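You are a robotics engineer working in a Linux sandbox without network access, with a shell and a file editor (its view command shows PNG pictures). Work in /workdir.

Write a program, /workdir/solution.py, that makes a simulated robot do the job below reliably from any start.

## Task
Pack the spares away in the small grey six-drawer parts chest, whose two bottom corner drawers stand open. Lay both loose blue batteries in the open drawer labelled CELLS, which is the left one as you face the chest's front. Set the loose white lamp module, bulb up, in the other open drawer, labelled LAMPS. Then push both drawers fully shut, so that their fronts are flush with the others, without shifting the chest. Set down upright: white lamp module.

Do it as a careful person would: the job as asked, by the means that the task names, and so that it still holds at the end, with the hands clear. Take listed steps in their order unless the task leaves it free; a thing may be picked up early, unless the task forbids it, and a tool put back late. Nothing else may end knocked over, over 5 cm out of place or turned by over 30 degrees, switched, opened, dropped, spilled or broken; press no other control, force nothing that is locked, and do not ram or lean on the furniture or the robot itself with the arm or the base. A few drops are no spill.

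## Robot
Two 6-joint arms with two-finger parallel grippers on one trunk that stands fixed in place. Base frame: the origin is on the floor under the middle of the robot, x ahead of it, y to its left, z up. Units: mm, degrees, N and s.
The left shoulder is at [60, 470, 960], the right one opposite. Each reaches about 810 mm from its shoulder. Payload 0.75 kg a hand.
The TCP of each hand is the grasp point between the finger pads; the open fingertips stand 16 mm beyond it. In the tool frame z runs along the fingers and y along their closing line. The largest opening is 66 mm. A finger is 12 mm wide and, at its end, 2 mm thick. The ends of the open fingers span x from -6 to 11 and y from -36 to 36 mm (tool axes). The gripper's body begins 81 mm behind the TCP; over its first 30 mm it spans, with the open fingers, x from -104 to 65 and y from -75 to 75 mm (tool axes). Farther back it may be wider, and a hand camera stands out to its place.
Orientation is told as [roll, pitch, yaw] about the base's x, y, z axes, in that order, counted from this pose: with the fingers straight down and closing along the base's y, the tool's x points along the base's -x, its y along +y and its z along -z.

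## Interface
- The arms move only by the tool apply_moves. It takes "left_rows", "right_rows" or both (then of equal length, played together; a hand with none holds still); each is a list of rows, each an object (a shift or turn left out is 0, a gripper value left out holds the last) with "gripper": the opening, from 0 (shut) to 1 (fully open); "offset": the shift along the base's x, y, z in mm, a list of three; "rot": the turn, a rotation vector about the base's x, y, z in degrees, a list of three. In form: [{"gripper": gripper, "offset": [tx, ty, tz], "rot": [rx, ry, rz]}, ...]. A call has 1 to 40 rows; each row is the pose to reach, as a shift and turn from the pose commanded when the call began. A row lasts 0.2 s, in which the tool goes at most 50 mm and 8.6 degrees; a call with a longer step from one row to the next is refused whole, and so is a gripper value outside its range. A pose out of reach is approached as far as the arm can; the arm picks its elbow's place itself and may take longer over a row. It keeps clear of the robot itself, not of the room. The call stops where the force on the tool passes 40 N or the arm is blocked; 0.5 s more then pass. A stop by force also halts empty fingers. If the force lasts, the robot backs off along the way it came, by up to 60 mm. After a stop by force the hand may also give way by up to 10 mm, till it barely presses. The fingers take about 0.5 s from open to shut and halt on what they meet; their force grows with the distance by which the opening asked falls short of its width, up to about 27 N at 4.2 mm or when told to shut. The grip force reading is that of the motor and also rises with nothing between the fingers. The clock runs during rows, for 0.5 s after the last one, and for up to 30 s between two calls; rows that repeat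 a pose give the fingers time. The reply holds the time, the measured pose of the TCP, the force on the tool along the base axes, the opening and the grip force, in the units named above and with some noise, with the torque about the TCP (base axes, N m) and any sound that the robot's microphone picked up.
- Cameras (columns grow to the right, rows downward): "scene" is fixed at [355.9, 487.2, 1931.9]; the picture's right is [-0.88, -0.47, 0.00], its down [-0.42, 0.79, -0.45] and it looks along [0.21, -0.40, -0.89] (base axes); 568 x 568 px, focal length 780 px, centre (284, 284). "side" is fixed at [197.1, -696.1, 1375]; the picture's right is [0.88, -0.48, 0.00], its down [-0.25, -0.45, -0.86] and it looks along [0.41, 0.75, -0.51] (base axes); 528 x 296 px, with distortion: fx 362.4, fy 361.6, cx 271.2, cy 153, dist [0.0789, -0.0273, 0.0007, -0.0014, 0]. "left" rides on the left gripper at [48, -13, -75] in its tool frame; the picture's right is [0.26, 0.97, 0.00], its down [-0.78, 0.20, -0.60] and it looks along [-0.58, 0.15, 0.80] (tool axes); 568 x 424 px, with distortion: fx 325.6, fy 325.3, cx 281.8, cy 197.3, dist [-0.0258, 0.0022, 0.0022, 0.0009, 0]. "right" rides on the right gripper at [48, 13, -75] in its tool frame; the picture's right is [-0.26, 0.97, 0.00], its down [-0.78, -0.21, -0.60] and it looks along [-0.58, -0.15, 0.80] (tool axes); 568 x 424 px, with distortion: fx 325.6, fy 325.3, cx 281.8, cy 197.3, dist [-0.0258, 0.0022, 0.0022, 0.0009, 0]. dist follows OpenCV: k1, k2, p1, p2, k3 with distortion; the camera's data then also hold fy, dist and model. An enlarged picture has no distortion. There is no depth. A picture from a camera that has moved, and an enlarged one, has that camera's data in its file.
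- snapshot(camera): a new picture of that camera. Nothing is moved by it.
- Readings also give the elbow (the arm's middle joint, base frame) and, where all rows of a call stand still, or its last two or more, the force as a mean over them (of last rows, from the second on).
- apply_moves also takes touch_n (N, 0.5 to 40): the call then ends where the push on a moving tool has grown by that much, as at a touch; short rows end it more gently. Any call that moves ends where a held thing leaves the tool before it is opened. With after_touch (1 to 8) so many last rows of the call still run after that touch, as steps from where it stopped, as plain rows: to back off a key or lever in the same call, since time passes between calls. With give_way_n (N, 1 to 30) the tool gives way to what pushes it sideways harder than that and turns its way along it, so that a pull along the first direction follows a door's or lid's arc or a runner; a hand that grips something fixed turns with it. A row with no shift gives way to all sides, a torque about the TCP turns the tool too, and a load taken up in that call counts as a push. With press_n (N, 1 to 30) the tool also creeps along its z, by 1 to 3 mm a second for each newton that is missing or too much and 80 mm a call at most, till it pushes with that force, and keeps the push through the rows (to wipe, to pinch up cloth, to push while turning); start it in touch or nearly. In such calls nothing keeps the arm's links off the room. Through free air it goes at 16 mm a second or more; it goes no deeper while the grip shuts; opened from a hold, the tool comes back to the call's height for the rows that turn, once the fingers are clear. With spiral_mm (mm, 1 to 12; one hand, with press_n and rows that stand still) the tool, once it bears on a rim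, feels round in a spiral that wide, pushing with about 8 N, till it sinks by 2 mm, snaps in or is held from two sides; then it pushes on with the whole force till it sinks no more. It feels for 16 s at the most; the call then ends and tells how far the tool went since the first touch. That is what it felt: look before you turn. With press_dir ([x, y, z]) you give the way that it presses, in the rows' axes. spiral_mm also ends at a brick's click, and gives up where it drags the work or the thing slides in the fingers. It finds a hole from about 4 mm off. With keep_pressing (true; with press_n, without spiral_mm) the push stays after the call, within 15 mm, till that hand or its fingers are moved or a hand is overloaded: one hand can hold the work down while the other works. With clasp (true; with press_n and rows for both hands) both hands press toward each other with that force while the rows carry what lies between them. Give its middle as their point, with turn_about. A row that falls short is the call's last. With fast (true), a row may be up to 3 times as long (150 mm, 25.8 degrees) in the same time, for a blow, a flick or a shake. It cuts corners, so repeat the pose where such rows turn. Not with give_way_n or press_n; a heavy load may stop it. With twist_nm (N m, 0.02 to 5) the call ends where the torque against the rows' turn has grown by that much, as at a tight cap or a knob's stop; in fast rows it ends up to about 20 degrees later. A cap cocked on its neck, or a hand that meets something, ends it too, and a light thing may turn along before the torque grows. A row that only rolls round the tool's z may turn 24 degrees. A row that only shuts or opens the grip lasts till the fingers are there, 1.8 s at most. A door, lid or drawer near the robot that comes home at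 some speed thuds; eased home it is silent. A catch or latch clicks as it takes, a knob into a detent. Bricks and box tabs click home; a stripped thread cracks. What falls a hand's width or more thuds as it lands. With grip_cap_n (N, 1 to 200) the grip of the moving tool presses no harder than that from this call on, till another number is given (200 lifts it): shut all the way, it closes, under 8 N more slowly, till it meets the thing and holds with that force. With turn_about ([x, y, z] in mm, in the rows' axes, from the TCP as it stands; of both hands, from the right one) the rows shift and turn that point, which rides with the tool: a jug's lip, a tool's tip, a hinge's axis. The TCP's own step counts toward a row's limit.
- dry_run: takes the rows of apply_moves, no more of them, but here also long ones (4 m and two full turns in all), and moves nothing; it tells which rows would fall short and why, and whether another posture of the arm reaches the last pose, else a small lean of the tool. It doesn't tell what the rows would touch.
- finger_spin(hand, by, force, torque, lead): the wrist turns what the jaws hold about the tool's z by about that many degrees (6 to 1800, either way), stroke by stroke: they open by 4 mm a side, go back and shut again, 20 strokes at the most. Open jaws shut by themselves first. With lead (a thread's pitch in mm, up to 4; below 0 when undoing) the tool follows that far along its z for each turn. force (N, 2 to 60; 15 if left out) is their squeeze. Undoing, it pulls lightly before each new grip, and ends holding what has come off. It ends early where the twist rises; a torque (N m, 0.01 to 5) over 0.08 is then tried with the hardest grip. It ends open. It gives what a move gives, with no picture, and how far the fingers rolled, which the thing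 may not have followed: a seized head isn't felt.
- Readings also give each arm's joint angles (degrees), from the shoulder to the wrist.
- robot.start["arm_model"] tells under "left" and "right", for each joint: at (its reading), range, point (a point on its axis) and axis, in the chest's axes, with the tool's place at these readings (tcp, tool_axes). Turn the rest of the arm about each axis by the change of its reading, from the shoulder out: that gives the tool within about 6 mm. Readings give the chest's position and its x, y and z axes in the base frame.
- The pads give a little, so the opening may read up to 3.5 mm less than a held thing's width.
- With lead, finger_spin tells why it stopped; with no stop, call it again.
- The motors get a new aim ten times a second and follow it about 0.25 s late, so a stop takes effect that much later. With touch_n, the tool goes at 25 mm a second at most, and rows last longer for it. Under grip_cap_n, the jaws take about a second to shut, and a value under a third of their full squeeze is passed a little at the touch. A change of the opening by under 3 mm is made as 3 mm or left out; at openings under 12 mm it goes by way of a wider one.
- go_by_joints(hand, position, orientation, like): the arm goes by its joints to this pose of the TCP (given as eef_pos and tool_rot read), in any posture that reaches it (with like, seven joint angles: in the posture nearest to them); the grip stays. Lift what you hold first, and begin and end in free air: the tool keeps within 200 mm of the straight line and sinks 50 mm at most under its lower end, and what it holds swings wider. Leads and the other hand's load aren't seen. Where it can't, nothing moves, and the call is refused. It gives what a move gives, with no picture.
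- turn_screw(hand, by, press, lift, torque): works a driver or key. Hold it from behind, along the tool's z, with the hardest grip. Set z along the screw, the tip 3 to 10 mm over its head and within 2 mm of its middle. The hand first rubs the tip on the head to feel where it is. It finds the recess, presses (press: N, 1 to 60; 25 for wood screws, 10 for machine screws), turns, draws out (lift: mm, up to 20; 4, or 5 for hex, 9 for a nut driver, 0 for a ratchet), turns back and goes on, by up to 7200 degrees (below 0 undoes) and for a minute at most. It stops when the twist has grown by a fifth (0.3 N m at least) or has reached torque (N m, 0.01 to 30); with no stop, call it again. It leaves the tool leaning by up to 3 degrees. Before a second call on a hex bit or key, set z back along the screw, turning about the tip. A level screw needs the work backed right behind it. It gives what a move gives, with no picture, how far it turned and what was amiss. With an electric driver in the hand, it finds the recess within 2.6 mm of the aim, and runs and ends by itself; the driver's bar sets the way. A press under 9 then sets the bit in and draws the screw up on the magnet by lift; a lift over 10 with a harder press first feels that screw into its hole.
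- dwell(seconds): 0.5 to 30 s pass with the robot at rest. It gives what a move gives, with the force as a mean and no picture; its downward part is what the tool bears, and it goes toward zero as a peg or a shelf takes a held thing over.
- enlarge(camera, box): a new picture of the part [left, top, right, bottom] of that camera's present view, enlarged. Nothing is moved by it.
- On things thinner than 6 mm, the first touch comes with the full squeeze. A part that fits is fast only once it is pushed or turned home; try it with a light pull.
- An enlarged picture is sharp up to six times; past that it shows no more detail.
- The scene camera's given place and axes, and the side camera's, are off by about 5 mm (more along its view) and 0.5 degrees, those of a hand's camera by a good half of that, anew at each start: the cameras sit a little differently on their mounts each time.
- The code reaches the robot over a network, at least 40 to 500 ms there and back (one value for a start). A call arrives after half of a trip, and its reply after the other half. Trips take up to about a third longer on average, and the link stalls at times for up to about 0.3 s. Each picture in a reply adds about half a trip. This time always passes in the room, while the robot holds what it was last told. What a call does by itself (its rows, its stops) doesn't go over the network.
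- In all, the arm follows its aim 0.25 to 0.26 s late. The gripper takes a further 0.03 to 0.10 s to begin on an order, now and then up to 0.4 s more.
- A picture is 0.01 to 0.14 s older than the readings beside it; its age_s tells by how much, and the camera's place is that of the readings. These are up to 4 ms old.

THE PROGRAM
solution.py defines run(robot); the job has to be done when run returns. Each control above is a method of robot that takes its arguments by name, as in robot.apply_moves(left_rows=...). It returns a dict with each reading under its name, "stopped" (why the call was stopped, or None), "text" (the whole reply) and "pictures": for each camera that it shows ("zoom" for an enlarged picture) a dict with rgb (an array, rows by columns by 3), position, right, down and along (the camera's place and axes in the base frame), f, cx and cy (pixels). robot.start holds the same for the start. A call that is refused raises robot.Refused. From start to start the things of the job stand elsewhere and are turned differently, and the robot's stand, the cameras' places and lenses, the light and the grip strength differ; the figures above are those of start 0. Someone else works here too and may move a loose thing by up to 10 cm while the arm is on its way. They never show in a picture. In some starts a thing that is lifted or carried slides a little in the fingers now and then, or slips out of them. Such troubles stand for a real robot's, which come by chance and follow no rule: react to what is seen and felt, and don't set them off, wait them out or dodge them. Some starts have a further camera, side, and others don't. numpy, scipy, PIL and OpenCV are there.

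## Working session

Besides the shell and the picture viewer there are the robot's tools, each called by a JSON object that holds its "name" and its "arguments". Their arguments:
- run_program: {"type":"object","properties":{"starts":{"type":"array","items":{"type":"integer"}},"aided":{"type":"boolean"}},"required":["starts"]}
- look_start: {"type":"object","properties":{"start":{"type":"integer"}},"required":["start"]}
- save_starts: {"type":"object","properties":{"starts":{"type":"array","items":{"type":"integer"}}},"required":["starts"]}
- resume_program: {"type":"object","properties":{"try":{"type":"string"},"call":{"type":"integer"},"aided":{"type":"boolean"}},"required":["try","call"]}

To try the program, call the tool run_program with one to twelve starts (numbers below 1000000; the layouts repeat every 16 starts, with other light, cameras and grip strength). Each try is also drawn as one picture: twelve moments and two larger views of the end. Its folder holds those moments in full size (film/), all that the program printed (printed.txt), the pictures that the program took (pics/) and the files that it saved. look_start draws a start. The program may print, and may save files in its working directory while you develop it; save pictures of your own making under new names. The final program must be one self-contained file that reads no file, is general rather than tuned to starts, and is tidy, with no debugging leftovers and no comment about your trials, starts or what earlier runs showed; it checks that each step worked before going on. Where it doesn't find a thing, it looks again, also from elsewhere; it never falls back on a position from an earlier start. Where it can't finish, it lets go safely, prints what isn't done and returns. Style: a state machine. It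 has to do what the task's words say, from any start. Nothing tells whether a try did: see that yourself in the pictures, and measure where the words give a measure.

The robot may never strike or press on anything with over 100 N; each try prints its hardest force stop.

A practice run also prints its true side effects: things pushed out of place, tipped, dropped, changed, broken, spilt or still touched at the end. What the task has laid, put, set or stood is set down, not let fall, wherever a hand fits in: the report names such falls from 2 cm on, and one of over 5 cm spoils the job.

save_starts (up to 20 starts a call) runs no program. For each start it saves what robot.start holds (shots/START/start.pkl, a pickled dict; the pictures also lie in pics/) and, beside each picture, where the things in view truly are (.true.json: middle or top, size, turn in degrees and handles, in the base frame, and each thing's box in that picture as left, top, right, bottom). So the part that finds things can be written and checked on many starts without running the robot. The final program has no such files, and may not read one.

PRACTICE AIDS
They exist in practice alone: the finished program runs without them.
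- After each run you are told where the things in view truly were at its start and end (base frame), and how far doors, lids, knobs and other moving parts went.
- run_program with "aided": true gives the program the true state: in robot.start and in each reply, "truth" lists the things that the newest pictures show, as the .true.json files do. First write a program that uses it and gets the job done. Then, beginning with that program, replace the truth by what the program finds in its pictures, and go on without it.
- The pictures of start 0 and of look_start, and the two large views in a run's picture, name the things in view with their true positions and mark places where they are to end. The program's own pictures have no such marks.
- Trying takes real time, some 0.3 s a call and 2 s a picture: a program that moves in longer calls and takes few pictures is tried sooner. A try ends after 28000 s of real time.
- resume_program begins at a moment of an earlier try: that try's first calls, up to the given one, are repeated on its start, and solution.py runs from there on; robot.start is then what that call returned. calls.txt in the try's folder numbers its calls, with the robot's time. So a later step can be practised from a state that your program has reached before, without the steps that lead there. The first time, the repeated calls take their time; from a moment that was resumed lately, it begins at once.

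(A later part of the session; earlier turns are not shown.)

```bash
cd /workdir; cat src/f_job.py
```

```text
# ------------------------------------------------------------------ the job

Spare = namedtuple("Spare", "name drawer count area find model sure points rests upright widths grip")

BATTERY = Spare(name="battery", drawer="CELLS", count=2, area=(-150, 250, -50, 540),
                find=find_cells, model=cell_model, sure=0.5, points=CELL_POINTS,
                rests=[LYING], upright=False, widths=(8, 56), grip=200)
LAMP = Spare(name="lamp module", drawer="LAMPS", count=1, area=(-150, 165, -520, 50),
             find=find_lamps, model=lamp_model, sure=0.6, points=LAMP_POINTS,
             rests=[UPRIGHT, TIPPED], upright=True, widths=(6, 25), grip=14)

HINT = 0.35
FLUSH, WIDE_OPEN = 0.8, 100.0
ATTEMPTS = 9

# Poses of the left hand as x, y, z, yaw, lean; the right hand's are their mirror images.
PARK = (290, 400, 1020, 0, 0)
FINGER_VIEWS = [(-60, 290, 170, 0, 10), (-40, 380, 150, 20, 20), (-90, 240, 150, -20, 0)]
CHEST_VIEWS = [(-210, 108, 190, 0, 0), (-200, 150, 110, -15, 20), (-90, 270, 130, -50, 15),
               (-100, 108, 105, -10, 28)]
LOOKOUTS = [(-170, 290, 220, 0, -8), (-60, 340, 180, 0, 5), (-150, 390, 180, -40, 0),
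            (-170, 210, 190, 30, 0), (-220, 70, 170, -10, 0)]
TABLE_VIEW = (-170, 108, 190, 0, -5)
DRAWER_VIEWS = [(-100, 108, 105, -10, 25), (-110, 160, 125, -45, 8), (-130, 108, 150, 0, 0)]


class State(Enum):
    PARK = auto()
    FIND_CHEST = auto()
    CHOOSE = auto()
    CALIBRATE = auto()
    FIND = auto()
    AIM = auto()
    STAND_UP = auto()
    GRIP = auto()
    CARRY = auto()
    SET_DOWN = auto()
    CHECK_DRAWER = auto()
    PUSH = auto()
    CHECK_TABLE = auto()
    PULL = auto()
    RECOVER = auto()
    FINISH = auto()
    DONE = auto()


class FixedCamera:
    """A camera of the room; its views lie in the working frame."""

    def __init__(self, robot, name):
        self.robot, self.name = robot, name
        self.lens = View(robot.start["pictures"][name])

    def view(self, point=None, radius=None):
        if point is None:
            view = View(self.robot.snapshot(camera=self.name)["pictures"][self.name])
        else:
            reply = self.robot.enlarge(camera=self.name, box=self.lens.box_round(point, radius))
            view = View(reply["pictures"]["zoom"])
        view.pose = self.lens.pose
        return view


def mirrored(arm, spot):
    x, y, z, yaw, lean = spot
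    return tool_pose(x, arm.side * y, z, arm.side * yaw, lean)


def cell_boxes(cells):
    """Lying batteries as rows of small boxes."""
    return [np.array([point - CELL_RADIUS, point + CELL_RADIUS]) for cell in cells
            for point in carry(cell, np.outer((-19, -6, 6, 19), X_AXIS))]


def drawer_area(name, out):
    return -out, 30, DRAWER_Y[name] - DRAWER_HALF_WIDTH, DRAWER_Y[name] + DRAWER_HALF_WIDTH


class Job:
    """The state machine: each state is the method of its name and returns the next state."""

    def __init__(self, robot):
        self.robot = robot
        self.arms = {"CELLS": Arm(robot, "left"), "LAMPS": Arm(robot, "right")}
        self.scene = FixedCamera(robot, "scene")
        self.drawers = {}
        self.placed, self.stored = {"CELLS": [], "LAMPS": []}, {"CELLS": [], "LAMPS": []}
        self.attempts, self.let_go = Counter(), Counter()
        self.handled, self.shut_once = set(), set()
        self.task, self.spare, self.arm = "start", BATTERY, self.arms["CELLS"]
        self.search = self.target = self.plan = self.held = None
        self.neighbours, self.by_ends, self.into_drawer, self.slipped = [], False, False, False

    def run(self):
        state = State.PARK
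        while state is not State.DONE:
            try:
                state = getattr(self, state.name.lower())()
            except (Blocked, self.robot.Refused) as trouble:
                print(f"{state.name} was interrupted: {trouble}")
                self.attempts[self.task] += 1
                if state is State.FINISH:
                    state = State.DONE
                else:
                    state = State.RECOVER if self.attempts[self.task] < 2 * ATTEMPTS else State.FINISH
        self.report()

    # -------------------------------------------------------------- helpers

    @property
    def boxes(self):
        return chest_boxes(self.drawers)

    def travel(self, pose):
        """Take the hand, and what it holds, round the chest to a pose."""
        load = np.zeros((0, 3)) if self.held is None else carry(self.held, self.spare.points)
        poses = route(self.arm, pose, self.boxes, load)
        self.arm.move(poses[::-(3 if self.held is None else 2)][::-1])

    def visit(self, spot):
        self.travel(within_reach(self.arm, mirrored(self.arm, spot)))

    def retire(self, arm):
        """Park an arm where it hides nothing."""
        self.arm, park = arm, arm.base @ mirrored(arm, PARK)
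        if apart(arm.pose, park) > 40:
            self.travel(park)

    def level_under(self, pose):
        """The height of what bears a thing there: a drawer's floor or the table."""
        return DRAWER_FLOOR * any(within(pose, drawer_area(*drawer)) for drawer in self.drawers.items())

    def spares_in(self, view, area, level, least):
        """Fits of the spares that a view shows in an area; one that was handled may have tipped."""
        rests = self.spare.rests[:None if self.spare.name in self.handled else 1]
        return distinct(fit for rest in rests for fit in self.spare.find(view, area, level, rest, self.boxes)
                        if fit.support > least and self.level_under(fit.pose) == level)

    def spot(self, camera, area, level, most):
        """Up to so many spares in an area, each confirmed in an enlarged picture."""
        found = []
        for rough in self.spares_in(camera.view(), area, level, HINT):
            if len(found) < most:
                view = camera.view(rough.pose[:3, 3], 55)
                fits = self.spares_in(view, area_round(rough.pose, 25), level, self.spare.sure)
                found = distinct(found + [fit._replace(pose=view.rested(fit.pose, level, self.spare.rests))
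                                          for fit in fits])
        return [fit.pose for fit in found]

    def searches(self):
        """The spares seen on the table, from one viewpoint after another."""
        area, missing = self.spare.area, self.spare.count - len(self.stored[self.spare.drawer])
        yield self.spot(self.scene, area, 0, missing)
        self.arm.opening = MAX_OPENING
        for lookout in LOOKOUTS:
            self.visit(lookout)
            yield self.spot(self.arm, area, 0, missing)
        self.retire(self.arm)
        self.handled.add(self.spare.name)
        for x, y in product(np.arange(area[0] + 70, area[1], 140), np.arange(area[2] + 70, area[3], 140)):
            view, tile = self.scene.view((x, y, 0), 130), area_round(flat(x, y, 0, 0), 70)
            yield [view.rested(fit.pose, 0, self.spare.rests)
                   for fit in self.spares_in(view, tile, 0, self.spare.sure)]

    def sight_target(self):
        """See the target again with the hand's camera; tells whether it is still there."""
        view, level = self.arm.view(self.target[:3, 3], 65), self.level_under(self.target)
        fits = self.spares_in(view, area_round(self.target, 45), level, self.spare.sure - 0.05)
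        if not fits:
            fit = fit_edges(view, self.spare.model, self.target, (3, 3, 2, 1, 1, 3),
                            2 * view.scale(self.target[:3, 3]), blockers=self.boxes)
            fits = [fit] if min(fit.support, fit.weakest + 0.15) > 0.6 and fit.count > 50 else []
        return self.take_aim([fit.pose for fit in fits])

    def take_aim(self, poses):
        """Make the nearest of these spares the target, if there is one."""
        if poses:
            last = self.arm.pose if self.target is None else self.target
            self.target, *others = sorted(poses, key=lambda pose: apart(pose, last))
            self.neighbours = [] if self.spare.upright else cell_boxes(others)
        return bool(poses)

    def plan_grasp(self):
        boxes = self.boxes + self.neighbours
        if self.spare is LAMP:
            planner = plan_righting if is_tipped(self.target) else plan_lamp_grasp
            self.plan, self.by_ends = planner(self.arm, self.target, boxes), False
            return
        self.plan, self.by_ends = plan_cell_grasp(self.arm, self.target, boxes, False), False
        if self.plan.cost > 12:
            other = plan_cell_grasp(self.arm, self.target, boxes, True)
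            if other.cost + 8 < self.plan.cost:
                self.plan, self.by_ends = other, True

    def follow_target(self, before):
        """Shift the plan with the target; tells whether it moved little enough for that."""
        shift = self.target[:3, 3] - before[:3, 3]
        self.plan = self.plan._replace(pose=shifted(self.plan.pose, shift),
                                       hover=shifted(self.plan.hover, shift))
        turned_by = wrap(yaw_of(self.target) - yaw_of(before), 360 if is_tipped(before) else 180)
        return np.linalg.norm(shift) < 7 and abs(turned_by) < 7

    def holding(self):
        return self.arm.opening == 0 and self.spare.widths[0] < self.arm.width < self.spare.widths[1]

    def seated(self, held):
        """Where shutting the fingers puts a spare that lay like this between them."""
        held, axis = shifted(held, -held[1, 3] * Y_AXIS), held[:3, 0]
        if self.spare is LAMP:
            return held
        square = np.sign(axis[1]) * Y_AXIS if self.by_ends else unit(axis * (1, 0, 1))
        return frame(held[:3, 3], turn(np.degrees(np.cross(axis, square))) @ held[:3, :3])

    def sight_held(self):
        """Measure how the spare sits between the fingers; returns how far it has slid."""
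        before, view = self.held, self.arm.close_up(self.held[:3, 3], 62 if self.spare is LAMP else 50)
        fit = find_held(view, self.spare.model, before, self.arm.width)
        if fit.support > 0.55:
            self.held = fit.pose
        return displacement(before, self.held, self.spare.points)

    def plan_destination(self):
        """Plan the release in the drawer, or else on the table for a better grasp."""
        name, arm = self.spare.drawer, self.arm
        y, inside = DRAWER_Y[name], max(self.stored[name], self.placed[name], key=len)
        self.into_drawer = not self.by_ends and self.attempts[self.task] <= ATTEMPTS
        if self.into_drawer:
            aside = 22 * (len(inside) + 1 < self.spare.count)
            self.plan = plan_release(
                arm, self.spare, self.held, (-85, -28, y - 30, y + 30), DRAWER_FLOOR, self.boxes,
                cell_boxes(inside), lambda x, at, yaw: excess(at - y + aside, 14) * bool(aside))
            self.into_drawer = self.plan.cost < COST_LIMIT
        if not self.into_drawer:
            area = (-80, -30, *sorted((230 * arm.side, 400 * arm.side)))
            ahead = heading(arm, (-55, 320 * arm.side))
            loose = [] if self.spare is LAMP else self.spot(self.scene, self.spare.area, 0, 2)
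            self.plan = plan_release(arm, self.spare, self.held, area, 0, self.boxes + cell_boxes(loose), [],
                                     lambda x, at, yaw: (wrap(yaw - ahead, 180) / 35) ** 2 * self.by_ends)

    def short_of_plan(self, share):
        """The pose at this share of the way from the planned one back to its hover."""
        return shifted(self.plan.pose, share * (self.plan.hover - self.plan.pose)[:3, 3])

    def draw_back(self):
        """Rise a little, then go back to the planned hover."""
        risen = shifted(self.arm.pose, 7 * Z_AXIS)
        self.arm.move(between(self.arm.pose, risen, 2.5, 1) + between(risen, self.plan.hover, 9, 2))

    def descend(self, corrections):
        """Go down to the planned pose; returns by how much it is missed."""
        self.arm.line_to(self.short_of_plan(0.15), 8)
        self.arm.line_to(self.plan.pose, 4)
        return np.linalg.norm(self.arm.settle(self.plan.pose, 1.7, corrections))

    def rise(self):
        """Get up from wherever the hand is, along the planned way."""
        below = CARRY_HEIGHT + FINGERTIP - self.arm.pose[2, 3]
        if below > 10:
            way = (self.plan.hover - self.plan.pose)[:3, 3] if self.plan else Z_AXIS
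            self.arm.line_to(shifted(self.arm.pose, below * way / way[2]), 8)

    def survey(self, least, most):
        """Correct the arm by the chest, and measure the drawer at hand; tells whether it could."""
        name, view = self.spare.drawer, self.arm.view()
        if not self.arm.calibrate_by(view, chest_model({**self.drawers, name: least}, name), 1):
            return False
        out, support = find_drawer(view, name, np.arange(least, min(most, DRAWER_TRAVEL) + 1, 1.5))
        if support > 0.5:
            self.drawers[name] = out
        return support > 0.5

    def survey_open_drawer(self):
        return self.survey(max(self.drawers[self.spare.drawer] - 20, 0), DRAWER_TRAVEL)

    def face_drawer(self):
        """Plan the hand's pose at the shut drawer's front, and go to just before its present one."""
        name = self.spare.drawer
        self.plan = plan_push(self.arm, name, self.drawers)
        self.arm.opening = self.plan.opening
        self.travel(shifted(self.plan.hover, -(self.drawers[name] + 10) * X_AXIS))
        self.survey_open_drawer()
        self.arm.line_to(shifted(self.plan.pose, -(self.drawers[name] + 10) * X_AXIS), 10)

    # -------------------------------------------------------------- states

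    def park(self):
        for arm in self.arms.values():
            arm.line_to(mirrored(arm, PARK), 35)
            arm.anchor()
        return State.FIND_CHEST

    def find_chest(self):
        cameras = [self.scene] * 2 + [FixedCamera(self.robot, name) for name in ("side",)
                                      if name in self.robot.start["pictures"]]
        for camera in cameras + list(self.arms.values()):
            view = camera.view()
            fit = find_chest(view)
            if fit.support > 0.45:
                break
        else:
            return State.FINISH
        base = inverse(flat(*fit.pose[:2, 3], TABLE_HEIGHT, yaw_of(fit.pose)))
        for arm in self.arms.values():
            arm.base = base
        self.scene.lens.pose = (inverse(fit.pose) if camera is self.scene else base) @ self.scene.lens.pose
        view.pose = inverse(fit.pose) @ view.pose
        for name in DRAWER_Y:
            out, support = find_drawer(view, name, np.arange(0, DRAWER_TRAVEL, 1.5))
            self.drawers[name] = out if support > 0.4 else DRAWER_TRAVEL
        return State.CHOOSE

    def choose(self):
        """Take up the first part of the job that is still to do."""
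        tasks = [(spare.name, spare) for spare in (BATTERY, LAMP)
                 if len(self.stored[spare.drawer]) < spare.count]
        tasks += [(spare.drawer, spare) for spare in (LAMP, BATTERY) if self.drawers[spare.drawer] > FLUSH]
        tasks = [task for task in tasks if self.attempts[task[0]] < ATTEMPTS]
        if not tasks:
            return State.FINISH
        arm = self.arms[tasks[0][1].drawer]
        if arm is not self.arm:
            self.retire(self.arm)
        (self.task, self.spare), self.arm = tasks[0], arm
        self.search = self.target = None
        if len(arm.sightings) < 3:
            return State.CALIBRATE
        if self.task in DRAWER_Y:
            return State.PUSH
        return State.FIND if self.drawers[self.spare.drawer] > WIDE_OPEN else State.PULL

    def calibrate(self):
        arm = self.arm
        for spot in FINGER_VIEWS:
            self.visit(spot)
            if arm.calibrate_camera():
                break
        for spot in CHEST_VIEWS:
            self.visit(spot)
            arm.calibrate_by(arm.view(), chest_model(self.drawers), 3 if arm.sightings else 9)
            if not arm.sightings:
                break
        if len(arm.sightings) < 3:
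            self.attempts[self.task] += 3
        return State.CHOOSE

    def find(self):
        self.search = self.search or self.searches()
        for poses in self.search:
            if self.take_aim(poses):
                return State.AIM
        self.attempts[self.task] += 4
        return State.CHECK_DRAWER

    def aim(self):
        """Hover over the target and see exactly where it lies."""
        self.attempts[self.task] += 0.5
        if self.attempts[self.task] >= ATTEMPTS:
            return State.CHOOSE
        self.plan_grasp()
        before, in_drawer = self.target, self.level_under(self.target) > 0
        if self.plan.cost < COST_LIMIT:
            self.arm.opening = self.plan.opening
            self.travel(self.plan.hover)
            if self.sight_target():
                if not self.follow_target(before):
                    return State.AIM
                return State.STAND_UP if is_tipped(self.target) else State.GRIP
            if not in_drawer and self.take_aim(self.spot(self.arm, self.spare.area, 0, 1)):
                return State.AIM
        return State.CHECK_DRAWER if in_drawer else State.FIND

    def stand_up(self):
        """Roll the tipped lamp module onto its feet."""
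        self.slipped = self.level_under(self.target) > 0
        if self.descend(4) < 4:
            stroke = righting_stroke(self.target)
            self.arm.line_to(shifted(self.plan.pose, stroke), 2.5)
            self.plan = self.plan._replace(hover=shifted(self.plan.hover, stroke))
            self.target = flat(*(self.target[:3, 3] + stroke / 3)[:2], 0, yaw_of(self.target))
        self.draw_back()
        return State.CHECK_DRAWER if self.slipped else State.AIM

    def grip(self):
        """Go down on the target, with a last look on the way, then take and lift it."""
        arm, before = self.arm, self.target
        arm.line_to(self.short_of_plan(0.4), 10)
        if self.sight_target() and self.follow_target(before) and self.descend(4) < 4:
            held = inverse(arm.pose) @ self.target
            self.handled.add(self.spare.name)
            arm.set_opening(0, grip_cap_n=self.spare.grip)
            if self.holding():
                self.held = self.seated(held)
                self.draw_back()
                return State.CARRY
            arm.set_opening(self.plan.opening)
        self.attempts[self.task] += 0.5
        self.draw_back()
        return State.AIM

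    def carry(self):
        self.sight_held()
        self.plan_destination()
        self.travel(self.plan.hover)
        return State.SET_DOWN

    def set_down(self):
        """Lower the spare until it all but touches, let go and draw back."""
        arm = self.arm
        if not self.holding():
            return State.RECOVER
        if self.into_drawer:
            self.survey_open_drawer()
        if self.sight_held() > 4.5 and self.attempts[self.task] < ATTEMPTS:
            self.attempts[self.task] += 0.5
            return State.CARRY
        if self.descend(2) > 10:
            raise Blocked("the spare does not get down to its place")
        laid = arm.pose @ self.held
        arm.set_opening(self.plan.opening)
        self.held = None
        if self.into_drawer:
            self.placed[self.spare.drawer].append(laid)
            self.let_go[self.spare.drawer] += 1
        self.draw_back()
        self.target = flat(*laid[:2, 3], 0, yaw_of(laid)) @ self.spare.rests[0]
        return State.CHECK_DRAWER if self.into_drawer else State.AIM

    def check_drawer(self):
        """See what lies in the drawer; what fell or tipped there is taken up again."""
        name = self.spare.drawer
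        expected, seen = min(self.let_go[name], self.spare.count), []
        for viewpoint in DRAWER_VIEWS:
            if len(seen) < expected:
                self.arm.opening = MAX_OPENING
                self.visit(viewpoint)
                area = drawer_area(name, self.drawers[name])
                seen = max(seen, self.spot(self.arm, area, DRAWER_FLOOR, expected), key=len)
        known, fell = self.stored[name], self.slipped and len(seen) > len(self.stored[name])
        self.stored[name], self.slipped = [pose for pose in seen if not is_tipped(pose)], False
        if fell or any(map(is_tipped, seen)):
            self.target = max(seen, key=lambda pose: min((apart(pose, old) for old in known), default=0))
            self.take_aim(seen)
            self.plan_grasp()
            if self.plan.cost < COST_LIMIT / (1 if is_tipped(self.target) else 2):
                self.stored[name] = self.placed[name] = [pose for pose in seen if pose is not self.target]
                return State.AIM
        return State.CHOOSE

    def push(self):
        """Ease a drawer home, draw back and measure how far it still stands out."""
        arm, name = self.arm, self.task
        overtravel = 1.5 + 0.6 * self.attempts[name]
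        self.attempts[name] += 2
        self.face_drawer()
        arm.line_to(shifted(self.plan.pose, -7 * X_AXIS), 7)
        arm.line_to(shifted(self.plan.pose, overtravel * X_AXIS), 2)
        arm.line_to(shifted(self.plan.pose, (-18, 0, 4)), 5)
        arm.line_to(shifted(self.plan.hover, -25 * X_AXIS), 12)
        self.survey(0, self.drawers[name] + 3)
        filled = len(self.stored[name]) == self.spare.count
        return State.CHECK_TABLE if filled and name not in self.shut_once else State.CHOOSE

    def check_table(self):
        """See that no spare has been moved out of the drawer just before it was shut."""
        name, y = self.spare.drawer, DRAWER_Y[self.spare.drawer]
        self.shut_once.add(name)
        self.arm.opening = MAX_OPENING
        self.visit(TABLE_VIEW)
        if self.spot(self.arm, (-150, 0, y - 150, y + 150), 0, 1):
            self.stored[name] = []
        return State.CHOOSE

    def pull(self):
        """Draw a drawer out by its knob."""
        arm, name = self.arm, self.spare.drawer
        self.attempts[self.task] += 1.5
        self.face_drawer()
        knob = shifted(self.plan.pose, (-10, 0, -4))
        start, end = (shifted(knob, -out * X_AXIS) for out in (self.drawers[name], DRAWER_TRAVEL - 6))
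        arm.line_to(start, 3)
        arm.settle(start, 1.7)
        arm.set_opening(0, grip_cap_n=6)
        if arm.width > KNOB_RADIUS / 2:
            self.drawers[name] = DRAWER_TRAVEL - 6
            arm.line_to(end, 6)
        arm.set_opening(self.plan.opening)
        self.rise()
        self.survey(0, DRAWER_TRAVEL)
        return State.CHECK_DRAWER

    def recover(self):
        """After a stop or a slip: see what the hand holds, rise and start over."""
        arm = self.arm
        arm.read(self.robot.dwell(seconds=1))
        if self.held is not None and not self.holding():
            self.held, self.slipped = None, True
            self.let_go[self.spare.drawer] += 1
        if self.held is None and arm.opening == 0:
            arm.set_opening(min(arm.width + RELEASE_OPENING, MAX_OPENING))
        if not self.drawers:
            return State.PARK
        self.rise()
        arm.anchor()
        if self.held is not None:
            return State.CARRY
        return State.CHECK_DRAWER if self.slipped else State.CHOOSE

    def finish(self):
        """Put down what is still held, and take both hands clear."""
        arm = self.arm
        if self.held is not None:
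            laid = arm.pose @ self.held
            height = carry(laid, self.spare.points)[:, 2].min() - self.level_under(laid) - RELEASE_GAP
            with suppress(Blocked, self.robot.Refused):
                arm.line_to(shifted(arm.pose, -height * Z_AXIS), 4)
            self.held = None
        if arm.opening == 0:
            arm.set_opening(min(arm.width + RELEASE_OPENING, MAX_OPENING))
        self.rise()
        for arm in self.arms.values():
            self.retire(arm)
        return State.DONE

    def report(self):
        undone = [] if self.drawers else ["the parts chest was not found"]
        for spare in (BATTERY, LAMP):
            missing = spare.count - len(self.stored[spare.drawer])
            if missing:
                undone.append(f"{missing} {spare.name} not seen in the {spare.drawer} drawer")
            if self.drawers.get(spare.drawer, DRAWER_TRAVEL) > FLUSH:
                undone.append(f"the {spare.drawer} drawer is not flush")
        print("Not done: " + "; ".join(undone) if undone else "The spares are packed and both drawers shut.")


def run(robot):
    Job(robot).run()
```

```bash
cd /workdir; cat src/a_geometry.py src/d_arm.py
```

```text
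"""Pack two batteries and a lamp module into the parts chest and shut its drawers.

All planning is done in the chest's frame: the origin lies on the table under the
middle of the chest's front, x points into the chest, y to the left, z up (mm, degrees).
The cameras find things by fitting edge models of them; the same fits calibrate each
hand's camera against its fingers and each arm against the chest.
"""
from collections import Counter, namedtuple
from contextlib import suppress
from enum import Enum, auto
from functools import cache
from itertools import product

import cv2
import numpy as np
from scipy.optimize import differential_evolution, least_squares
from scipy.spatial.transform import Rotation

# ------------------------------------------------------------------ the things

TABLE_HEIGHT = 800.0
CHEST_DEPTH, CHEST_HALF_WIDTH, CHEST_HEIGHT = 170.0, 164.0, 128.0
COLUMN_PITCH, ROW_PITCH = 108.0, 62.0
DRAWER_Y = {"CELLS": COLUMN_PITCH, "LAMPS": -COLUMN_PITCH}
DRAWER_HALF_WIDTH, DRAWER_WALL, DRAWER_LENGTH = 50.7, 2.2, 160.0
DRAWER_BOTTOM, DRAWER_FLOOR, DRAWER_RIM = 5.5, 8.0, 55.4
FRONT_TOP, FRONT_THICKNESS, FRONT_PROUD = 61.5, 3.0, 1.5
DRAWER_TRAVEL = 125.0
LABEL_HALF_WIDTH, LABEL_BOTTOM, LABEL_TOP = 35.1, 38.4, 54.5
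KNOB_LENGTH, KNOB_Z, KNOB_RADIUS = 20.0, 22.7, 7.6

CELL_RADIUS, CELL_HALF_LENGTH, CELL_BLUE_END = 7.05, 24.3, 11.3
PLATE_HALF_LENGTH, PLATE_HALF_WIDTH, PLATE_CHAMFER = 39.0, 11.0, 6.1
PLATE_BOTTOM, PLATE_TOP, STUD_X, STUD_RADIUS = 3.1, 7.0, 28.2, 4.4
COLLAR_RADIUS, SOCKET_RADIUS, SOCKET_BOTTOM, SOCKET_TOP = 8.0, 5.8, 12.7, 19.0
BULB_RADIUS, BULB_Z = 6.3, 26.8

MAX_OPENING, FINGERTIP, TIP_HALF_WIDTH = 66.0, 16.0, 5.3
WRIST_LENGTH, ARM_LENGTH, EASY_REACH, FULL_REACH = 200.0, 606.0, 540.0, 588.0
CARRY_HEIGHT = 71.0

X_AXIS, Y_AXIS, Z_AXIS = np.eye(3)
CORE = np.outer(np.arange(-18, 19, 3), X_AXIS)  # points along the middle of a spare
FINGERS_DOWN = np.diag([-1.0, 1.0, -1.0])


# ------------------------------------------------------------------ geometry

def unit(v):
    v = np.asarray(v, float)
    return v / np.maximum(np.linalg.norm(v, axis=-1, keepdims=True), 1e-12)


def wrap(angle, period=360.0):
    return (angle + period / 2) % period - period / 2


def turn(rotvec):
    return Rotation.from_rotvec(np.asarray(rotvec, float), degrees=True).as_matrix()


def turn_of(matrix):
    return Rotation.from_matrix(matrix).as_rotvec(degrees=True)


def frame(position=(0, 0, 0), axes=np.eye(3)):
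    pose = np.eye(4)
    pose[:3, :3], pose[:3, 3] = axes, position
    return pose


def flat(x, y, z, yaw):
    """A level pose."""
    return frame((x, y, z), turn(yaw * Z_AXIS))


def yaw_of(pose):
    """The heading of a pose's x axis."""
    return np.degrees(np.arctan2(pose[1, 0], pose[0, 0]))


def inverse(pose):
    return frame(-pose[:3, :3].T @ pose[:3, 3], pose[:3, :3].T)


def carry(pose, points):
    return np.asarray(points, float) @ pose[:3, :3].T + pose[:3, 3]


def shifted(pose, shift):
    return frame(pose[:3, 3] + shift, pose[:3, :3])


def motion(step, pivot):
    """The rigid motion that turns by step[3:] about the pivot and shifts by step[:3]."""
    axes = turn(step[3:])
    return frame(pivot - axes @ pivot + step[:3], axes)


def difference(start, end):
    """Shift and rotation vector from one pose to another."""
    return np.r_[end[:3, 3] - start[:3, 3], turn_of(end[:3, :3] @ start[:3, :3].T)]


def tool_axes(yaw, lean, roll=0.0):
    """Fingers leaning from straight down toward the heading yaw, then rolled about it."""
    angles = np.stack(np.broadcast_arrays(yaw, roll, -lean), -1)
    return Rotation.from_euler("ZXY", angles, degrees=True).as_matrix() @ FINGERS_DOWN


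def tool_pose(x, y, z, yaw, lean, roll=0.0):
    return frame((x, y, z), tool_axes(yaw, lean, roll))


def coordinates(pose):
    """A tool pose as x, y, z, yaw, lean and roll."""
    yaw, roll, pitch = Rotation.from_matrix(pose[:3, :3] @ FINGERS_DOWN).as_euler("ZXY", degrees=True)
    return np.r_[pose[:3, 3], yaw, -pitch, roll]


def between(start, end, longest, widest):
    """Evenly spaced tool poses after start, up to and including end."""
    a, b = coordinates(start), coordinates(end)
    count = int(max(1, np.ceil(np.linalg.norm((b - a)[:3]) / longest),
                    np.ceil(np.abs(b - a)[3:].sum() / widest)))
    return [tool_pose(*p) for p in np.linspace(a, b, count + 1)[1:]]


# How the spares rest on a level at the origin; a tipped lamp lies on its plate's edge and bulb.
LYING, UPRIGHT, TIPPED = flat(0, 0, CELL_RADIUS, 0), np.eye(4), frame((0, 0, 12.4), turn((104, 0, 0)))


def is_tipped(pose):
    return pose[2, 2] < 0.5


def displacement(before, after, points):
    """How far a thing with these points has moved; turning it onto itself does not count."""
    return np.linalg.norm(carry(before, points)[:, None] - carry(after, points), axis=2).min(1).max()


def box(x, y, z):
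    return np.sort(np.array([x, y, z], float)).T


def box_surface(bounds, spacing):
    """A grid of points on a box's faces."""
    grid = np.array(list(product(*(np.linspace(low, high, int(np.ceil((high - low) / spacing)) + 1)
                                   for low, high in bounds.T))))
    return grid[((grid == bounds[0]) | (grid == bounds[1])).any(1)]


def clearance(clouds, boxes):
    """How far each cloud of points keeps from the boxes; below zero where it enters one."""
    clouds = np.ascontiguousarray(np.moveaxis(clouds, -1, 0), np.float32)
    least = np.full(clouds.shape[1:-1], 99.0)
    for low, high in np.asarray(boxes, np.float32):
        out = [np.maximum(low[k] - clouds[k], clouds[k] - high[k]) for k in range(3)]
        gap = np.sqrt(sum(np.maximum(part, 0) ** 2 for part in out))
        least = np.minimum(least, (gap + np.minimum(np.maximum.reduce(out), 0)).min(-1))
    return least


def hidden(points, eye, boxes):
    """Which points are hidden from the eye by a box."""
    sight = eye - points
    sight[np.abs(sight) < 1e-9] = 1e-9
    result = np.zeros(len(points), bool)
    for low, high in boxes:
        a, b = (low + 0.15 - points) / sight, (high - 0.15 - points) / sight
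        enter, leave = np.minimum(a, b).max(1), np.maximum(a, b).min(1)
        result |= (leave > np.maximum(enter, 0)) & (enter < 1)
    return result


def knob_box(face, y, z):
    return box((face - KNOB_LENGTH, face), (y - KNOB_RADIUS, y + KNOB_RADIUS),
               (z + KNOB_Z - KNOB_RADIUS, z + KNOB_Z + KNOB_RADIUS))


def drawer_boxes(name, out):
    y, face = DRAWER_Y[name], -out - FRONT_PROUD
    across = (y - DRAWER_HALF_WIDTH, y + DRAWER_HALF_WIDTH)
    along = (face, face + DRAWER_LENGTH)
    walls = [box(along, (edge, edge + side * DRAWER_WALL), (DRAWER_BOTTOM, DRAWER_RIM))
             for edge, side in zip(across, (1, -1))]
    return walls + [box((face, face + FRONT_THICKNESS), across, (DRAWER_BOTTOM, FRONT_TOP)),
                    knob_box(face, y, 0)]


def chest_boxes(drawers):
    """The chest as boxes; drawers tells how far each corner drawer stands out."""
    depth, half = (0, CHEST_DEPTH), CHEST_HALF_WIDTH
    boxes = [box(depth, (-half, half), (ROW_PITCH, CHEST_HEIGHT)),
             box(depth, (-56, 56), (0, ROW_PITCH)),
             box((CHEST_DEPTH - 4, CHEST_DEPTH), (-half, half), (0, ROW_PITCH)),
             knob_box(-FRONT_PROUD, 0, 0)]
    boxes += [box(depth, (s * half, s * (half - 4)), (0, ROW_PITCH)) for s in (-1, 1)]
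    boxes += [knob_box(-FRONT_PROUD, k * COLUMN_PITCH, ROW_PITCH) for k in (-1, 0, 1)]
    for name, out in drawers.items():
        boxes += drawer_boxes(name, out)
    return boxes


def finger_corners(side, opening):
    """Cross-sections of one finger in the tool frame, from the tip backward."""
    sections = [(FINGERTIP, TIP_HALF_WIDTH, 0, 2), (-33, 23, 4.5, 26), (-52, 29, 6, 28),
                (-64, 20, 6, 29), (-78, 20, 6, 29)]
    return np.array([[(sx * half, side * (opening / 2 + y), z)
                      for sx, y in ((-1, inner), (1, inner), (1, outer), (-1, outer))]
                     for z, half, inner, outer in sections])


def finger_boxes(opening):
    """The ends of both fingers as stacks of boxes in the tool frame."""
    boxes = []
    for side in (-1, 1):
        tip, root = finger_corners(side, opening)[:2]
        for share in np.arange(0.5, 5) / 5:
            section = tip + share * (root - tip)
            boxes.append(np.array([section.min(0) - 5 * Z_AXIS, section.max(0) + 5 * Z_AXIS]))
    return boxes


# ------------------------------------------------------------------ the arms

class Blocked(Exception):
    """A move was stopped or refused before its end."""


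class Chain:
    """An arm's kinematics as its motors read them, in the base frame."""

    def __init__(self, model, trunk):
        moving = [low < high for low, high in model["range"]]
        self.rest = np.array(model["at"], float)[moving]
        self.points = carry(trunk, model["point"])[moving]
        self.axes = unit(np.array(model["axis"])[moving] @ trunk[:3, :3].T)
        axes = Rotation.from_matrix(np.transpose(model["tool_axes"])).as_matrix()
        self.tool = trunk @ frame(model["tcp"], axes)
        self.shoulder = self.points[1]

    def forward(self, joints):
        """The tool's pose and its change per degree of each joint."""
        pose, axes, points = np.eye(4), [], []
        turns = turn(self.axes * (joints - self.rest)[:, None])
        for axis, point, rotation in zip(self.axes, self.points, turns):
            axes.append(pose[:3, :3] @ axis)
            points.append(carry(pose, point))
            pose = pose @ frame(point - rotation @ point, rotation)
        pose = pose @ self.tool
        return pose, np.c_[np.radians(np.cross(axes, pose[:3, 3] - points)), axes].T

    def backward(self, pose, joints):
        """The joint angles for a pose, in the posture of the given ones."""
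        for _ in range(40):
            here, slope = self.forward(joints)
            step = np.linalg.solve(slope.T @ slope + 1e-3 * np.eye(6), slope.T @ difference(here, pose))
            joints = joints + step * min(1, 12 / max(np.abs(step).max(), 1e-9))
            if np.abs(step).max() < 1e-3:
                break
        return joints


class Arm:
    """An arm with its camera. Its poses are the fingers' true ones in the working frame.

    errors holds what the motors' readings miss: six joint offsets, a shift of the arm's
    base, and a shift and turn of the fingers. LAGS holds how far friction and weight keep
    each joint from its command when it turns forward and backward, with the wrist 500 mm
    out; the shoulder's lags grow with that distance.
    """

    ERROR_SPREAD = np.repeat([3.0, 3.0, 8.0, 3.0, 0.6], 3)
    LAGS = np.array([[0.16, -0.33, 0.03, 0.06, 0.18, 0.18], [-0.18, -2.76, -0.84, -0.25, -0.26, -0.17]])
    SHOULDER_LAG_PER_MM = np.array([-0.001, -0.0058])

    def __init__(self, robot, name):
        self.robot, self.name = robot, name
        self.side = 1 if name == "left" else -1
        trunk = frame(robot.start["chest position"], np.transpose(robot.start["chest axes"]))
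        self.chain = Chain(robot.start["arm_model"][name], trunk)
        self.base, self.errors, self.sightings = np.eye(4), np.zeros(15), []
        self.read(robot.start)
        self.command, self.turning, self.opening = self.joints, np.zeros(6), MAX_OPENING
        self.lens = View(robot.start["pictures"][name])
        self.given_mount = inverse(self.chain.forward(self.joints)[0]) @ self.lens.pose
        self.mount = self.given_mount

    def read(self, reply):
        angles = Rotation.from_euler("xyz", reply[self.name + "_tool_rot"], degrees=True)
        pose = frame(reply[self.name + "_eef_pos"], angles.as_matrix() @ FINGERS_DOWN)
        self.joints = self.chain.backward(pose, np.delete(reply[self.name + "_joint angles"], 2))
        self.width = reply[self.name + "_gripper_width"]

    def pose_at(self, joints, errors):
        read = self.base @ self.chain.forward(joints + errors[:6])[0]
        return shifted(read, errors[6:9]) @ motion(errors[9:], np.zeros(3))

    def joints_for(self, pose, near):
        offsets = self.errors[:6]
        read = shifted(pose @ inverse(motion(self.errors[9:], np.zeros(3))), -self.errors[6:9])
        return self.chain.backward(inverse(self.base) @ read, near + offsets) - offsets

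    @property
    def pose(self):
        return self.pose_at(self.joints, self.errors)

    @property
    def shoulder(self):
        return carry(self.base, self.chain.shoulder) + self.errors[6:9]

    def drive(self, commands, rest=2, **options):
        """Play joint commands, then rest for some rows."""
        rows = [self.chain.forward(self.command)[0]]
        for joints in commands:
            rows += between(rows[-1], self.chain.forward(joints)[0], 45, 8)
        rows += rows[-1:] * rest
        for first in range(0, len(rows) - 1, 40):
            steps = [difference(rows[first], pose) for pose in rows[first + 1:first + 41]]
            call = [{"offset": step[:3].tolist(), "rot": step[3:].tolist(),
                     "gripper": self.opening / MAX_OPENING} for step in steps]
            reply = self.robot.apply_moves(**{self.name + "_rows": call}, **options)
            self.read(reply)
            if reply["stopped"]:
                self.command, self.turning = self.joints, np.zeros(6)
                raise Blocked(reply["stopped"])
        self.command = commands[-1] if commands else self.command

    def usual_lag(self, joints, turning):
        wrist = carry(self.chain.forward(joints)[0], -WRIST_LENGTH * Z_AXIS) - self.chain.shoulder
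        lags = self.LAGS.copy()
        lags[:, 1] += self.SHOULDER_LAG_PER_MM * (np.hypot(*wrist[:2]) - 500)
        return np.where(turning > 0, *lags)

    def move(self, poses):
        """Go through these poses, each joint's command leading it by its lag."""
        joints, lag, commands = self.joints, self.command - self.joints, []
        ripple = np.clip(lag - self.usual_lag(joints, self.turning), -0.6, 0.6)
        for pose in poses:
            step = self.joints_for(pose, joints) - joints
            moving = np.abs(step) > 0.04
            turning = np.where(moving, np.sign(step), self.turning)
            ripple *= (turning == self.turning) * np.exp(-np.abs(step) / 2)
            lead = np.where(moving, self.usual_lag(joints + step, turning) + ripple, lag)
            if np.abs(lead - lag).max() > 1:
                commands.append(joints + lead)
            joints, lag, self.turning = joints + step, lead, turning
            commands.append(joints + lag)
        self.drive(commands)

    def line_to(self, pose, pace):
        """Go straight to a pose, by so many millimetres a row."""
        self.move(between(self.pose, pose, pace, pace / 4))

    def settle(self, pose, tolerance, tries=4):
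        """Correct the position until it is met, and return what is still missing.

        Small corrections leave out the shoulder, whose friction makes it too coarse.
        """
        weight = np.repeat([1.0, 0.5], 3)
        for _ in range(tries):
            miss = difference(self.pose, pose)
            if np.linalg.norm(miss[:3]) <= tolerance:
                break
            if np.linalg.norm(miss[:3]) > 6:
                self.line_to(pose, 6)
                continue
            slope = np.kron(np.eye(2), self.base[:3, :3]) @ self.chain.forward(self.joints)[1]
            slope[:, 1] = 0
            step = np.linalg.lstsq(slope * weight[:, None], miss * weight, rcond=None)[0]
            self.move([self.pose_at(self.joints + step, self.errors)])
        return pose[:3, 3] - self.pose[:3, 3]

    def set_opening(self, opening, **options):
        self.opening = opening
        self.drive([], rest=5, **options)

    def anchor(self):
        """Command the present pose outright, so that the command is known from here on."""
        pose = self.chain.forward(self.joints)[0]
        angles = Rotation.from_matrix(pose[:3, :3] @ FINGERS_DOWN).as_euler("xyz", degrees=True)
        self.command, self.turning = self.joints, np.zeros(6)
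        self.read(self.robot.go_by_joints(hand=self.name, position=pose[:3, 3].tolist(),
                                          orientation=angles.tolist(),
                                          like=np.insert(self.joints, 2, 0).tolist()))

    def picture(self, box=None):
        """A view from the hand's camera, enlarged if a box is given, in the working frame."""
        if box is None:
            view = View(self.robot.snapshot(camera=self.name)["pictures"][self.name])
        else:
            view = View(self.robot.enlarge(camera=self.name, box=box)["pictures"]["zoom"])
        self.joints = self.chain.backward(view.pose @ inverse(self.given_mount), self.joints)
        view.pose = self.pose @ self.mount
        return view

    def view(self, point=None, radius=None):
        """A view without the fingers in it: the whole one, or a ball enlarged."""
        self.lens.pose = self.pose @ self.mount
        view = self.picture(None if point is None else self.lens.box_round(point, radius))
        for side in (-1, 1):
            sections = carry(self.pose, finger_corners(side, self.width))
            for k in range(len(sections) - 1):
                view.block(sections[k:k + 2].reshape(-1, 3))
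        return view

    def close_up(self, point, radius):
        """An enlarged view of a ball near the fingers; the point and the view are in the tool frame."""
        self.lens.pose = self.mount
        view = self.picture(self.lens.box_round(point, radius))
        view.pose = self.mount
        return view

    def calibrate_camera(self):
        """Place the camera on the hand by the fingertips that it sees; tells whether it could."""
        view = self.close_up(FINGERTIP * Z_AXIS, 40)
        model, spread = fingers_model(self.width), (4, 4, 4, 0.3, 0.3, 0.3)
        scale = view.scale(np.zeros(3))
        fit = best(fit_edges(view, model, frame((x, y, 0)), spread, reach * scale, view.eye)
                   for x, y, reach in product((-1, 2.5, 6), (-4, 0, 4), (2, 5)))
        fit = fit_edges(view, model, fit.pose, spread, scale, view.eye)
        if fit.support < 0.6:
            return False
        self.mount = inverse(fit.pose) @ self.mount
        return True

    def calibrate_by(self, view, model, span):
        """Correct the arm's errors and the view's pose by the chest, seen up to span degrees off.

        Tells whether the chest was seen.
        """
        slack = (1.5 * span + 2,) * 3 + (span / 6 + 0.3,) * 3
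        fit = best(fit_edges(view, model, guess, slack, reach, view.eye)
                   for guess in [np.eye(4)] + swings(view, model, span, 4) for reach in (4, 9))
        fit = fit_edges(view, model, fit.pose, (8, 8, 8, 2, 2, 2), 3, view.eye)
        if fit.support < 0.45 or fit.count < 60:
            return False
        floor = np.diag(np.repeat([0.6, 0.12], 3) ** 2)
        spread = np.linalg.inv(fit.information + 1e-3 * np.eye(6)) + floor
        view.pose = inverse(fit.pose) @ view.pose
        self.sightings.append((self.joints, view.pose, np.linalg.inv(np.linalg.cholesky(spread))))
        self.errors = least_squares(self.misfit, self.errors, loss="soft_l1", f_scale=2).x
        return True

    def misfit(self, errors):
        seen = [weight @ difference(self.pose_at(joints, errors) @ self.mount, camera)
                for joints, camera, weight in self.sightings]
        return np.concatenate(seen + [errors / self.ERROR_SPREAD])
```

```bash
cd /workdir; cat dev/rec.py; cat dev/exp5.py; cat dev/build.sh; cat runs/015_start25/trace.txt | cut -c1-200 | tail -60
```

```text
# ==== dev recorder
import pickle as _pk, time as _tm, traceback as _tb
class _Rec:
    def __init__(s, r):
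        s._r = r; s.start = r.start; s.Refused = r.Refused; s.log = [('start', '', {}, r.start)]; s.tag = ''; s.t = 0; s.truth = None; s.notes = []
    def __getattr__(s, n):
        f = getattr(s._r, n)
        def g(**k):
            o = f(**k); s.log.append((n, s.tag, k, o)); s.t = o.get('time_s', s.t); s.truth = o.get('truth', s.truth); return o
        return g
_LOG = []
def _p(*a):
    _LOG.append(' '.join(str(x) for x in a))
def _f(v, n=1): return '(' + ' '.join('%.*f' % (n, x) for x in np.ravel(v)) + ')'
def _wrap(cls, name, after):
    f = getattr(cls, name)
    def g(self, *a, **k):
        o = f(self, *a, **k); after(self, o, *a); return o
    setattr(cls, name, g)
def _true(job, pose):
    r = job.robot
    if not r.truth: return ''
    d = [t for t in r.start['truth'] if t['name'] in ('cells drawer', 'lamps drawer')][0]
    O = np.array([d['centre'][0] + 40, d['centre'][1] - (108 if d['name'][0] == 'c' else -108), 800.])
    c = [t for t in r.truth if t['name'] == job.spare.name]
    if not c: return ' true ?'
    mid = carry(pose, (0, 0, 16.3 if job.spare is LAMP else 0))
    t = min(c, key=lambda t: np.linalg.norm(np.array(t['centre']) - O - mid))
    return ' est-true %s yaw %.0f tilt %s' % (_f(mid - (np.array(t['centre']) - O)), wrap(yaw_of(pose) - t['yaw']), t.get('tilt'))
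if 'Job' in globals():
    def _state(name):
        f = getattr(Job, name)
        def g(self):
            self.robot.tag = name; _p('[%d %.0fs] %s %s' % (len(self.robot.log) - 1, self.robot.t, name.upper(), self.task if name != 'choose' else ''))
            try: return f(self)
            except Exception as e: _p('   EXC', repr(e)[:200]); raise
        setattr(Job, name, g)
    for _s in State:
        if _s is not State.DONE: _state(_s.name.lower())
    def _plan(job):
        p = job.plan; c = coordinates(p.pose)
        return 'c%.1f tip%s ang%s d%.0f o%.0f' % (p.cost, _f(carry(p.pose, (0, 0, 16)), 0), _f(c[3:], 0), np.linalg.norm(carry(p.pose, (0, 0, -200)) - job.arm.shoulder), p.opening)
    _wrap(Job, 'plan_grasp', lambda j, o: _p('   grasp', 'END' * j.by_ends, _plan(j), 'target', _f(j.target[:3, 3], 0), round(yaw_of(j.target))))
    _wrap(Job, 'plan_destination', lambda j, o: _p('   dest', j.into_drawer, _plan(j)))
    _wrap(Job, 'sight_target', lambda j, o: _p('   sight', o, _f(j.target[:3, 3]), round(yaw_of(j.target)), _true(j, j.target)))
    _wrap(Job, 'sight_held', lambda j, o: _p('   held slid %.1f' % o, _f(j.held[:3, 3]), _f(j.held[:3, 0], 2), 'w', j.arm.width, _true(j, j.arm.pose @ j.held)))
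    _wrap(Job, 'descend', lambda j, o, n: _p('   miss', _f(j.arm.pose[:3, 3] - j.plan.pose[:3, 3])))
    _wrap(Job, 'spot', lambda j, o, c, a, l, m: _p('   spot', c.name, [_f(p[:3, 3], 0) + _true(j, p) for p in o]))
    _wrap(Job, 'survey', lambda j, o, *k: _p('   survey', o, '%.1f' % j.drawers[j.spare.drawer], [t.get('now') for t in j.robot.truth or [] if t['name'] == j.spare.drawer.lower() + ' drawer']))
    _wrap(Arm, 'calibrate_by', lambda a, o, *k: 0 if o else _p('   CAL FAILED'))
    _wrap(Arm, 'calibrate_camera', lambda a, o: _p('   cam', o, _f(a.mount[:3, 3])))
    _wrap(Job, 'draw_back', lambda j, o: _p('   back', _f(j.arm.pose[:3, 3] - j.plan.hover[:3, 3])))
    _wrap(Arm, 'set_opening', lambda a, o, *k: _p('   width', a.width))
    def _sup(f):
        def g(*a, **k):
            o = f(*a, **k); _p('      fits', [round(float(x.support), 2) for x in (o if isinstance(o, list) else [o])]); return o
        return g
    BATTERY = BATTERY._replace(find=_sup(BATTERY.find)); LAMP = LAMP._replace(find=_sup(LAMP.find)); find_held = _sup(find_held)
_run = run
def run(robot):
    np.set_printoptions(precision=2, suppress=True, linewidth=200)
    r = _Rec(robot)
    try: _run(r)
    except Exception: print(_tb.format_exc()); _p(_tb.format_exc())
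    _pk.dump(r.log, open('log.pkl', 'wb')); open('trace.txt', 'w').write('\n'.join(_LOG) + '\n')

# ==== dev: lay the lamp on its side and take pictures
def tip_over(job, yaw_end, where=None):
    arm = job.arm
    for _ in range(3):
        job.plan_grasp(); arm.opening = 40; job.travel(job.plan.hover); job.sight_target()
        lamp = job.target; ahead = heading(arm, lamp[:3, 3])
        yaw = ahead + wrap(yaw_of(lamp) + 90 - ahead, 180)
        def offer(axes, yaw, lean):
            position = lamp[:3, 3] + 19.5 * Z_AXIS - FINGERTIP * axes[..., 2]
            return position, np.full(len(axes), 34.0), 0 * yaw, carry(lamp, LAMP_POINTS)
        job.plan = cheapest(arm, offer, [(yaw, yaw), (42, 42), (0, 0)], CARRY_HEIGHT, job.boxes)
        arm.opening = 34; job.travel(job.plan.hover)
        if job.grip() is State.CARRY: break
    job.sight_held()
    axes = tool_axes(-80, -36); low = min((carry(job.held, LAMP_POINTS) @ axes.T)[:, 2].min(), -16)
    pose = frame((-60, -330, 2 - low), axes)
    if yaw_end is not None: pose = frame(pose[:3, 3], tool_axes(yaw_end, -36))
    if where is not None: pose[:2, 3] = where
    job.plan = Plan(pose, shifted(pose, 60 * Z_AXIS), 40, 0)
    job.travel(job.plan.hover); job.descend(1); arm.set_opening(40); job.held = None; job.draw_back()
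    job.target = flat(*pose[:2, 3], 0, 0)

def _run(robot):
    job = Job(robot); job.stored['CELLS'] = [None, None]; job.shut_once.add('CELLS')
    state = State.PARK
    while state is not State.AIM: state = getattr(job, state.name.lower())()
    seed = int(abs(robot.start['left_eef_pos'][0]) * 10) % 2
    for yaw in ((-80, 125, -50), (100, -100, 70))[seed]:
        _p('=== TIP', yaw); tip_over(job, yaw); job.attempts.clear(); job.search = None; state = State.FIND
        while state not in (State.GRIP, State.CHOOSE): state = getattr(job, state.name.lower())()
    _p('=== GO ON')
    while state is not State.DONE: state = getattr(job, state.name.lower())()
    job.report()
#!/bin/bash
# usage: build.sh [extra files...]
cd /workdir; cat src/[a-f]*.py "$@" > solution.py; python3 -m py_compile solution.py && wc -l solution.py
   width 39.4
   back (0.8 -0.7 1.4)
[89 246s] FIND lamp module
      fits [0.48, 0.55, 0.48, 0.54]
      fits [0.83, 0.57, 0.32, 0.55]
      fits [0.39, 0.29, 0.27, 0.2]
      fits [0.88, 0.27, 0.41, 0.19]
   spot scene ['(-53 -308 12) est-true (-0.2 -0.8 -0.5) yaw -180 tilt 104']
[91 246s] AIM lamp module
   grasp  c0.5 tip(-57 -333 15) ang(82 0 -7) d516 o32 target (-53 -308 12) -8
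      fits [0.27, 0.18, 0.31, 0.14]
      fits [0.87, 0.31, 0.19, 0.21]
   sight True (-53.7 -306.3 10.8) -8  est-true (-0.8 0.9 -1.8) yaw -180 tilt 104
[94 265s] STAND_UP lamp module
   miss (-0.3 -1.3 0.8)
   back (-0.2 1.9 1.6)
[98 279s] AIM lamp module
   grasp  c0.0 tip(-49 -295 17) ang(5 22 0) d477 o32 target (-52 -296 0) -8
      fits [0.89, 0.36, 0.3, 0.27]
      fits [0.17, 0.21, 0.31, 0.39]
   sight True (-51.6 -295.8 0.3) 172  est-true (-0.5 -0.9 0.6) yaw 0 tilt 0
=== TIP 70
   grasp  c0.0 tip(-48 -295 17) ang(5 22 0) d477 o32 target (-52 -296 0) 172
      fits [0.9, 0.38, 0.3, 0.25]
      fits [0.17, 0.19, 0.23, 0.28]
   sight True (-51.8 -295.6 0.1) 172  est-true (-0.7 -0.7 0.4) yaw 0 tilt 0
[103 297s] GRIP lamp module
      fits [0.94, 0.3, 0.31, 0.41]
      fits [0.29, 0.31, 0.31, 0.27]
   sight True (-51.7 -294.5 0.3) 172  est-true (-0.7 0.4 0.6) yaw 0 tilt 0
   miss (0.1 0.5 -0.4)
   width 11.6
   back (-1.8 -1.2 0.4)
      fits [0.85]
   held slid 1.6 (11.5 -0.1 29.7) (0.00 1.00 0.00) w 11.6  est-true (-0.7 1.0 1.6) yaw 0 tilt 0
Traceback (most recent call last):
  File "solution.py", line 1877, in run
    try: _run(r)
         ~~~~^^^
  File "solution.py", line 1909, in _run
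    _p('=== TIP', yaw); tip_over(job, yaw); job.attempts.clear(); job.search = None; state = State.FIND
                        ~~~~~~~~^^^^^^^^^^
  File "solution.py", line 1900, in tip_over
    job.travel(job.plan.hover); job.descend(1); arm.set_opening(40); job.held = None; job.draw_back()
                                ~~~~~~~~~~~^^^
  File "solution.py", line 1832, in g
    o = f(self, *a, **k); after(self, o, *a); return o
  File "solution.py", line 1527, in descend
    self.arm.line_to(self.short_of_plan(0.15), 8)
    ~~~~~~~~~~~~~~~~^^^^^^^^^^^^^^^^^^^^^^^^^^^^^
  File "solution.py", line 911, in line_to
    self.move(between(self.pose, pose, pace, pace / 4))
    ~~~~~~~~~^^^^^^^^^^^^^^^^^^^^^^^^^^^^^^^^^^^^^^^^^^
  File "solution.py", line 907, in move
    self.drive(commands)
    ~~~~~~~~~~^^^^^^^^^^
  File "solution.py", line 884, in drive
    raise Blocked(reply["stopped"])
<run_path>.Blocked: stopped in row 6 (right hand): the force on the tool passed its limit at 40 N (the readings are from after the stop); the commanded pose is now the measured one
```

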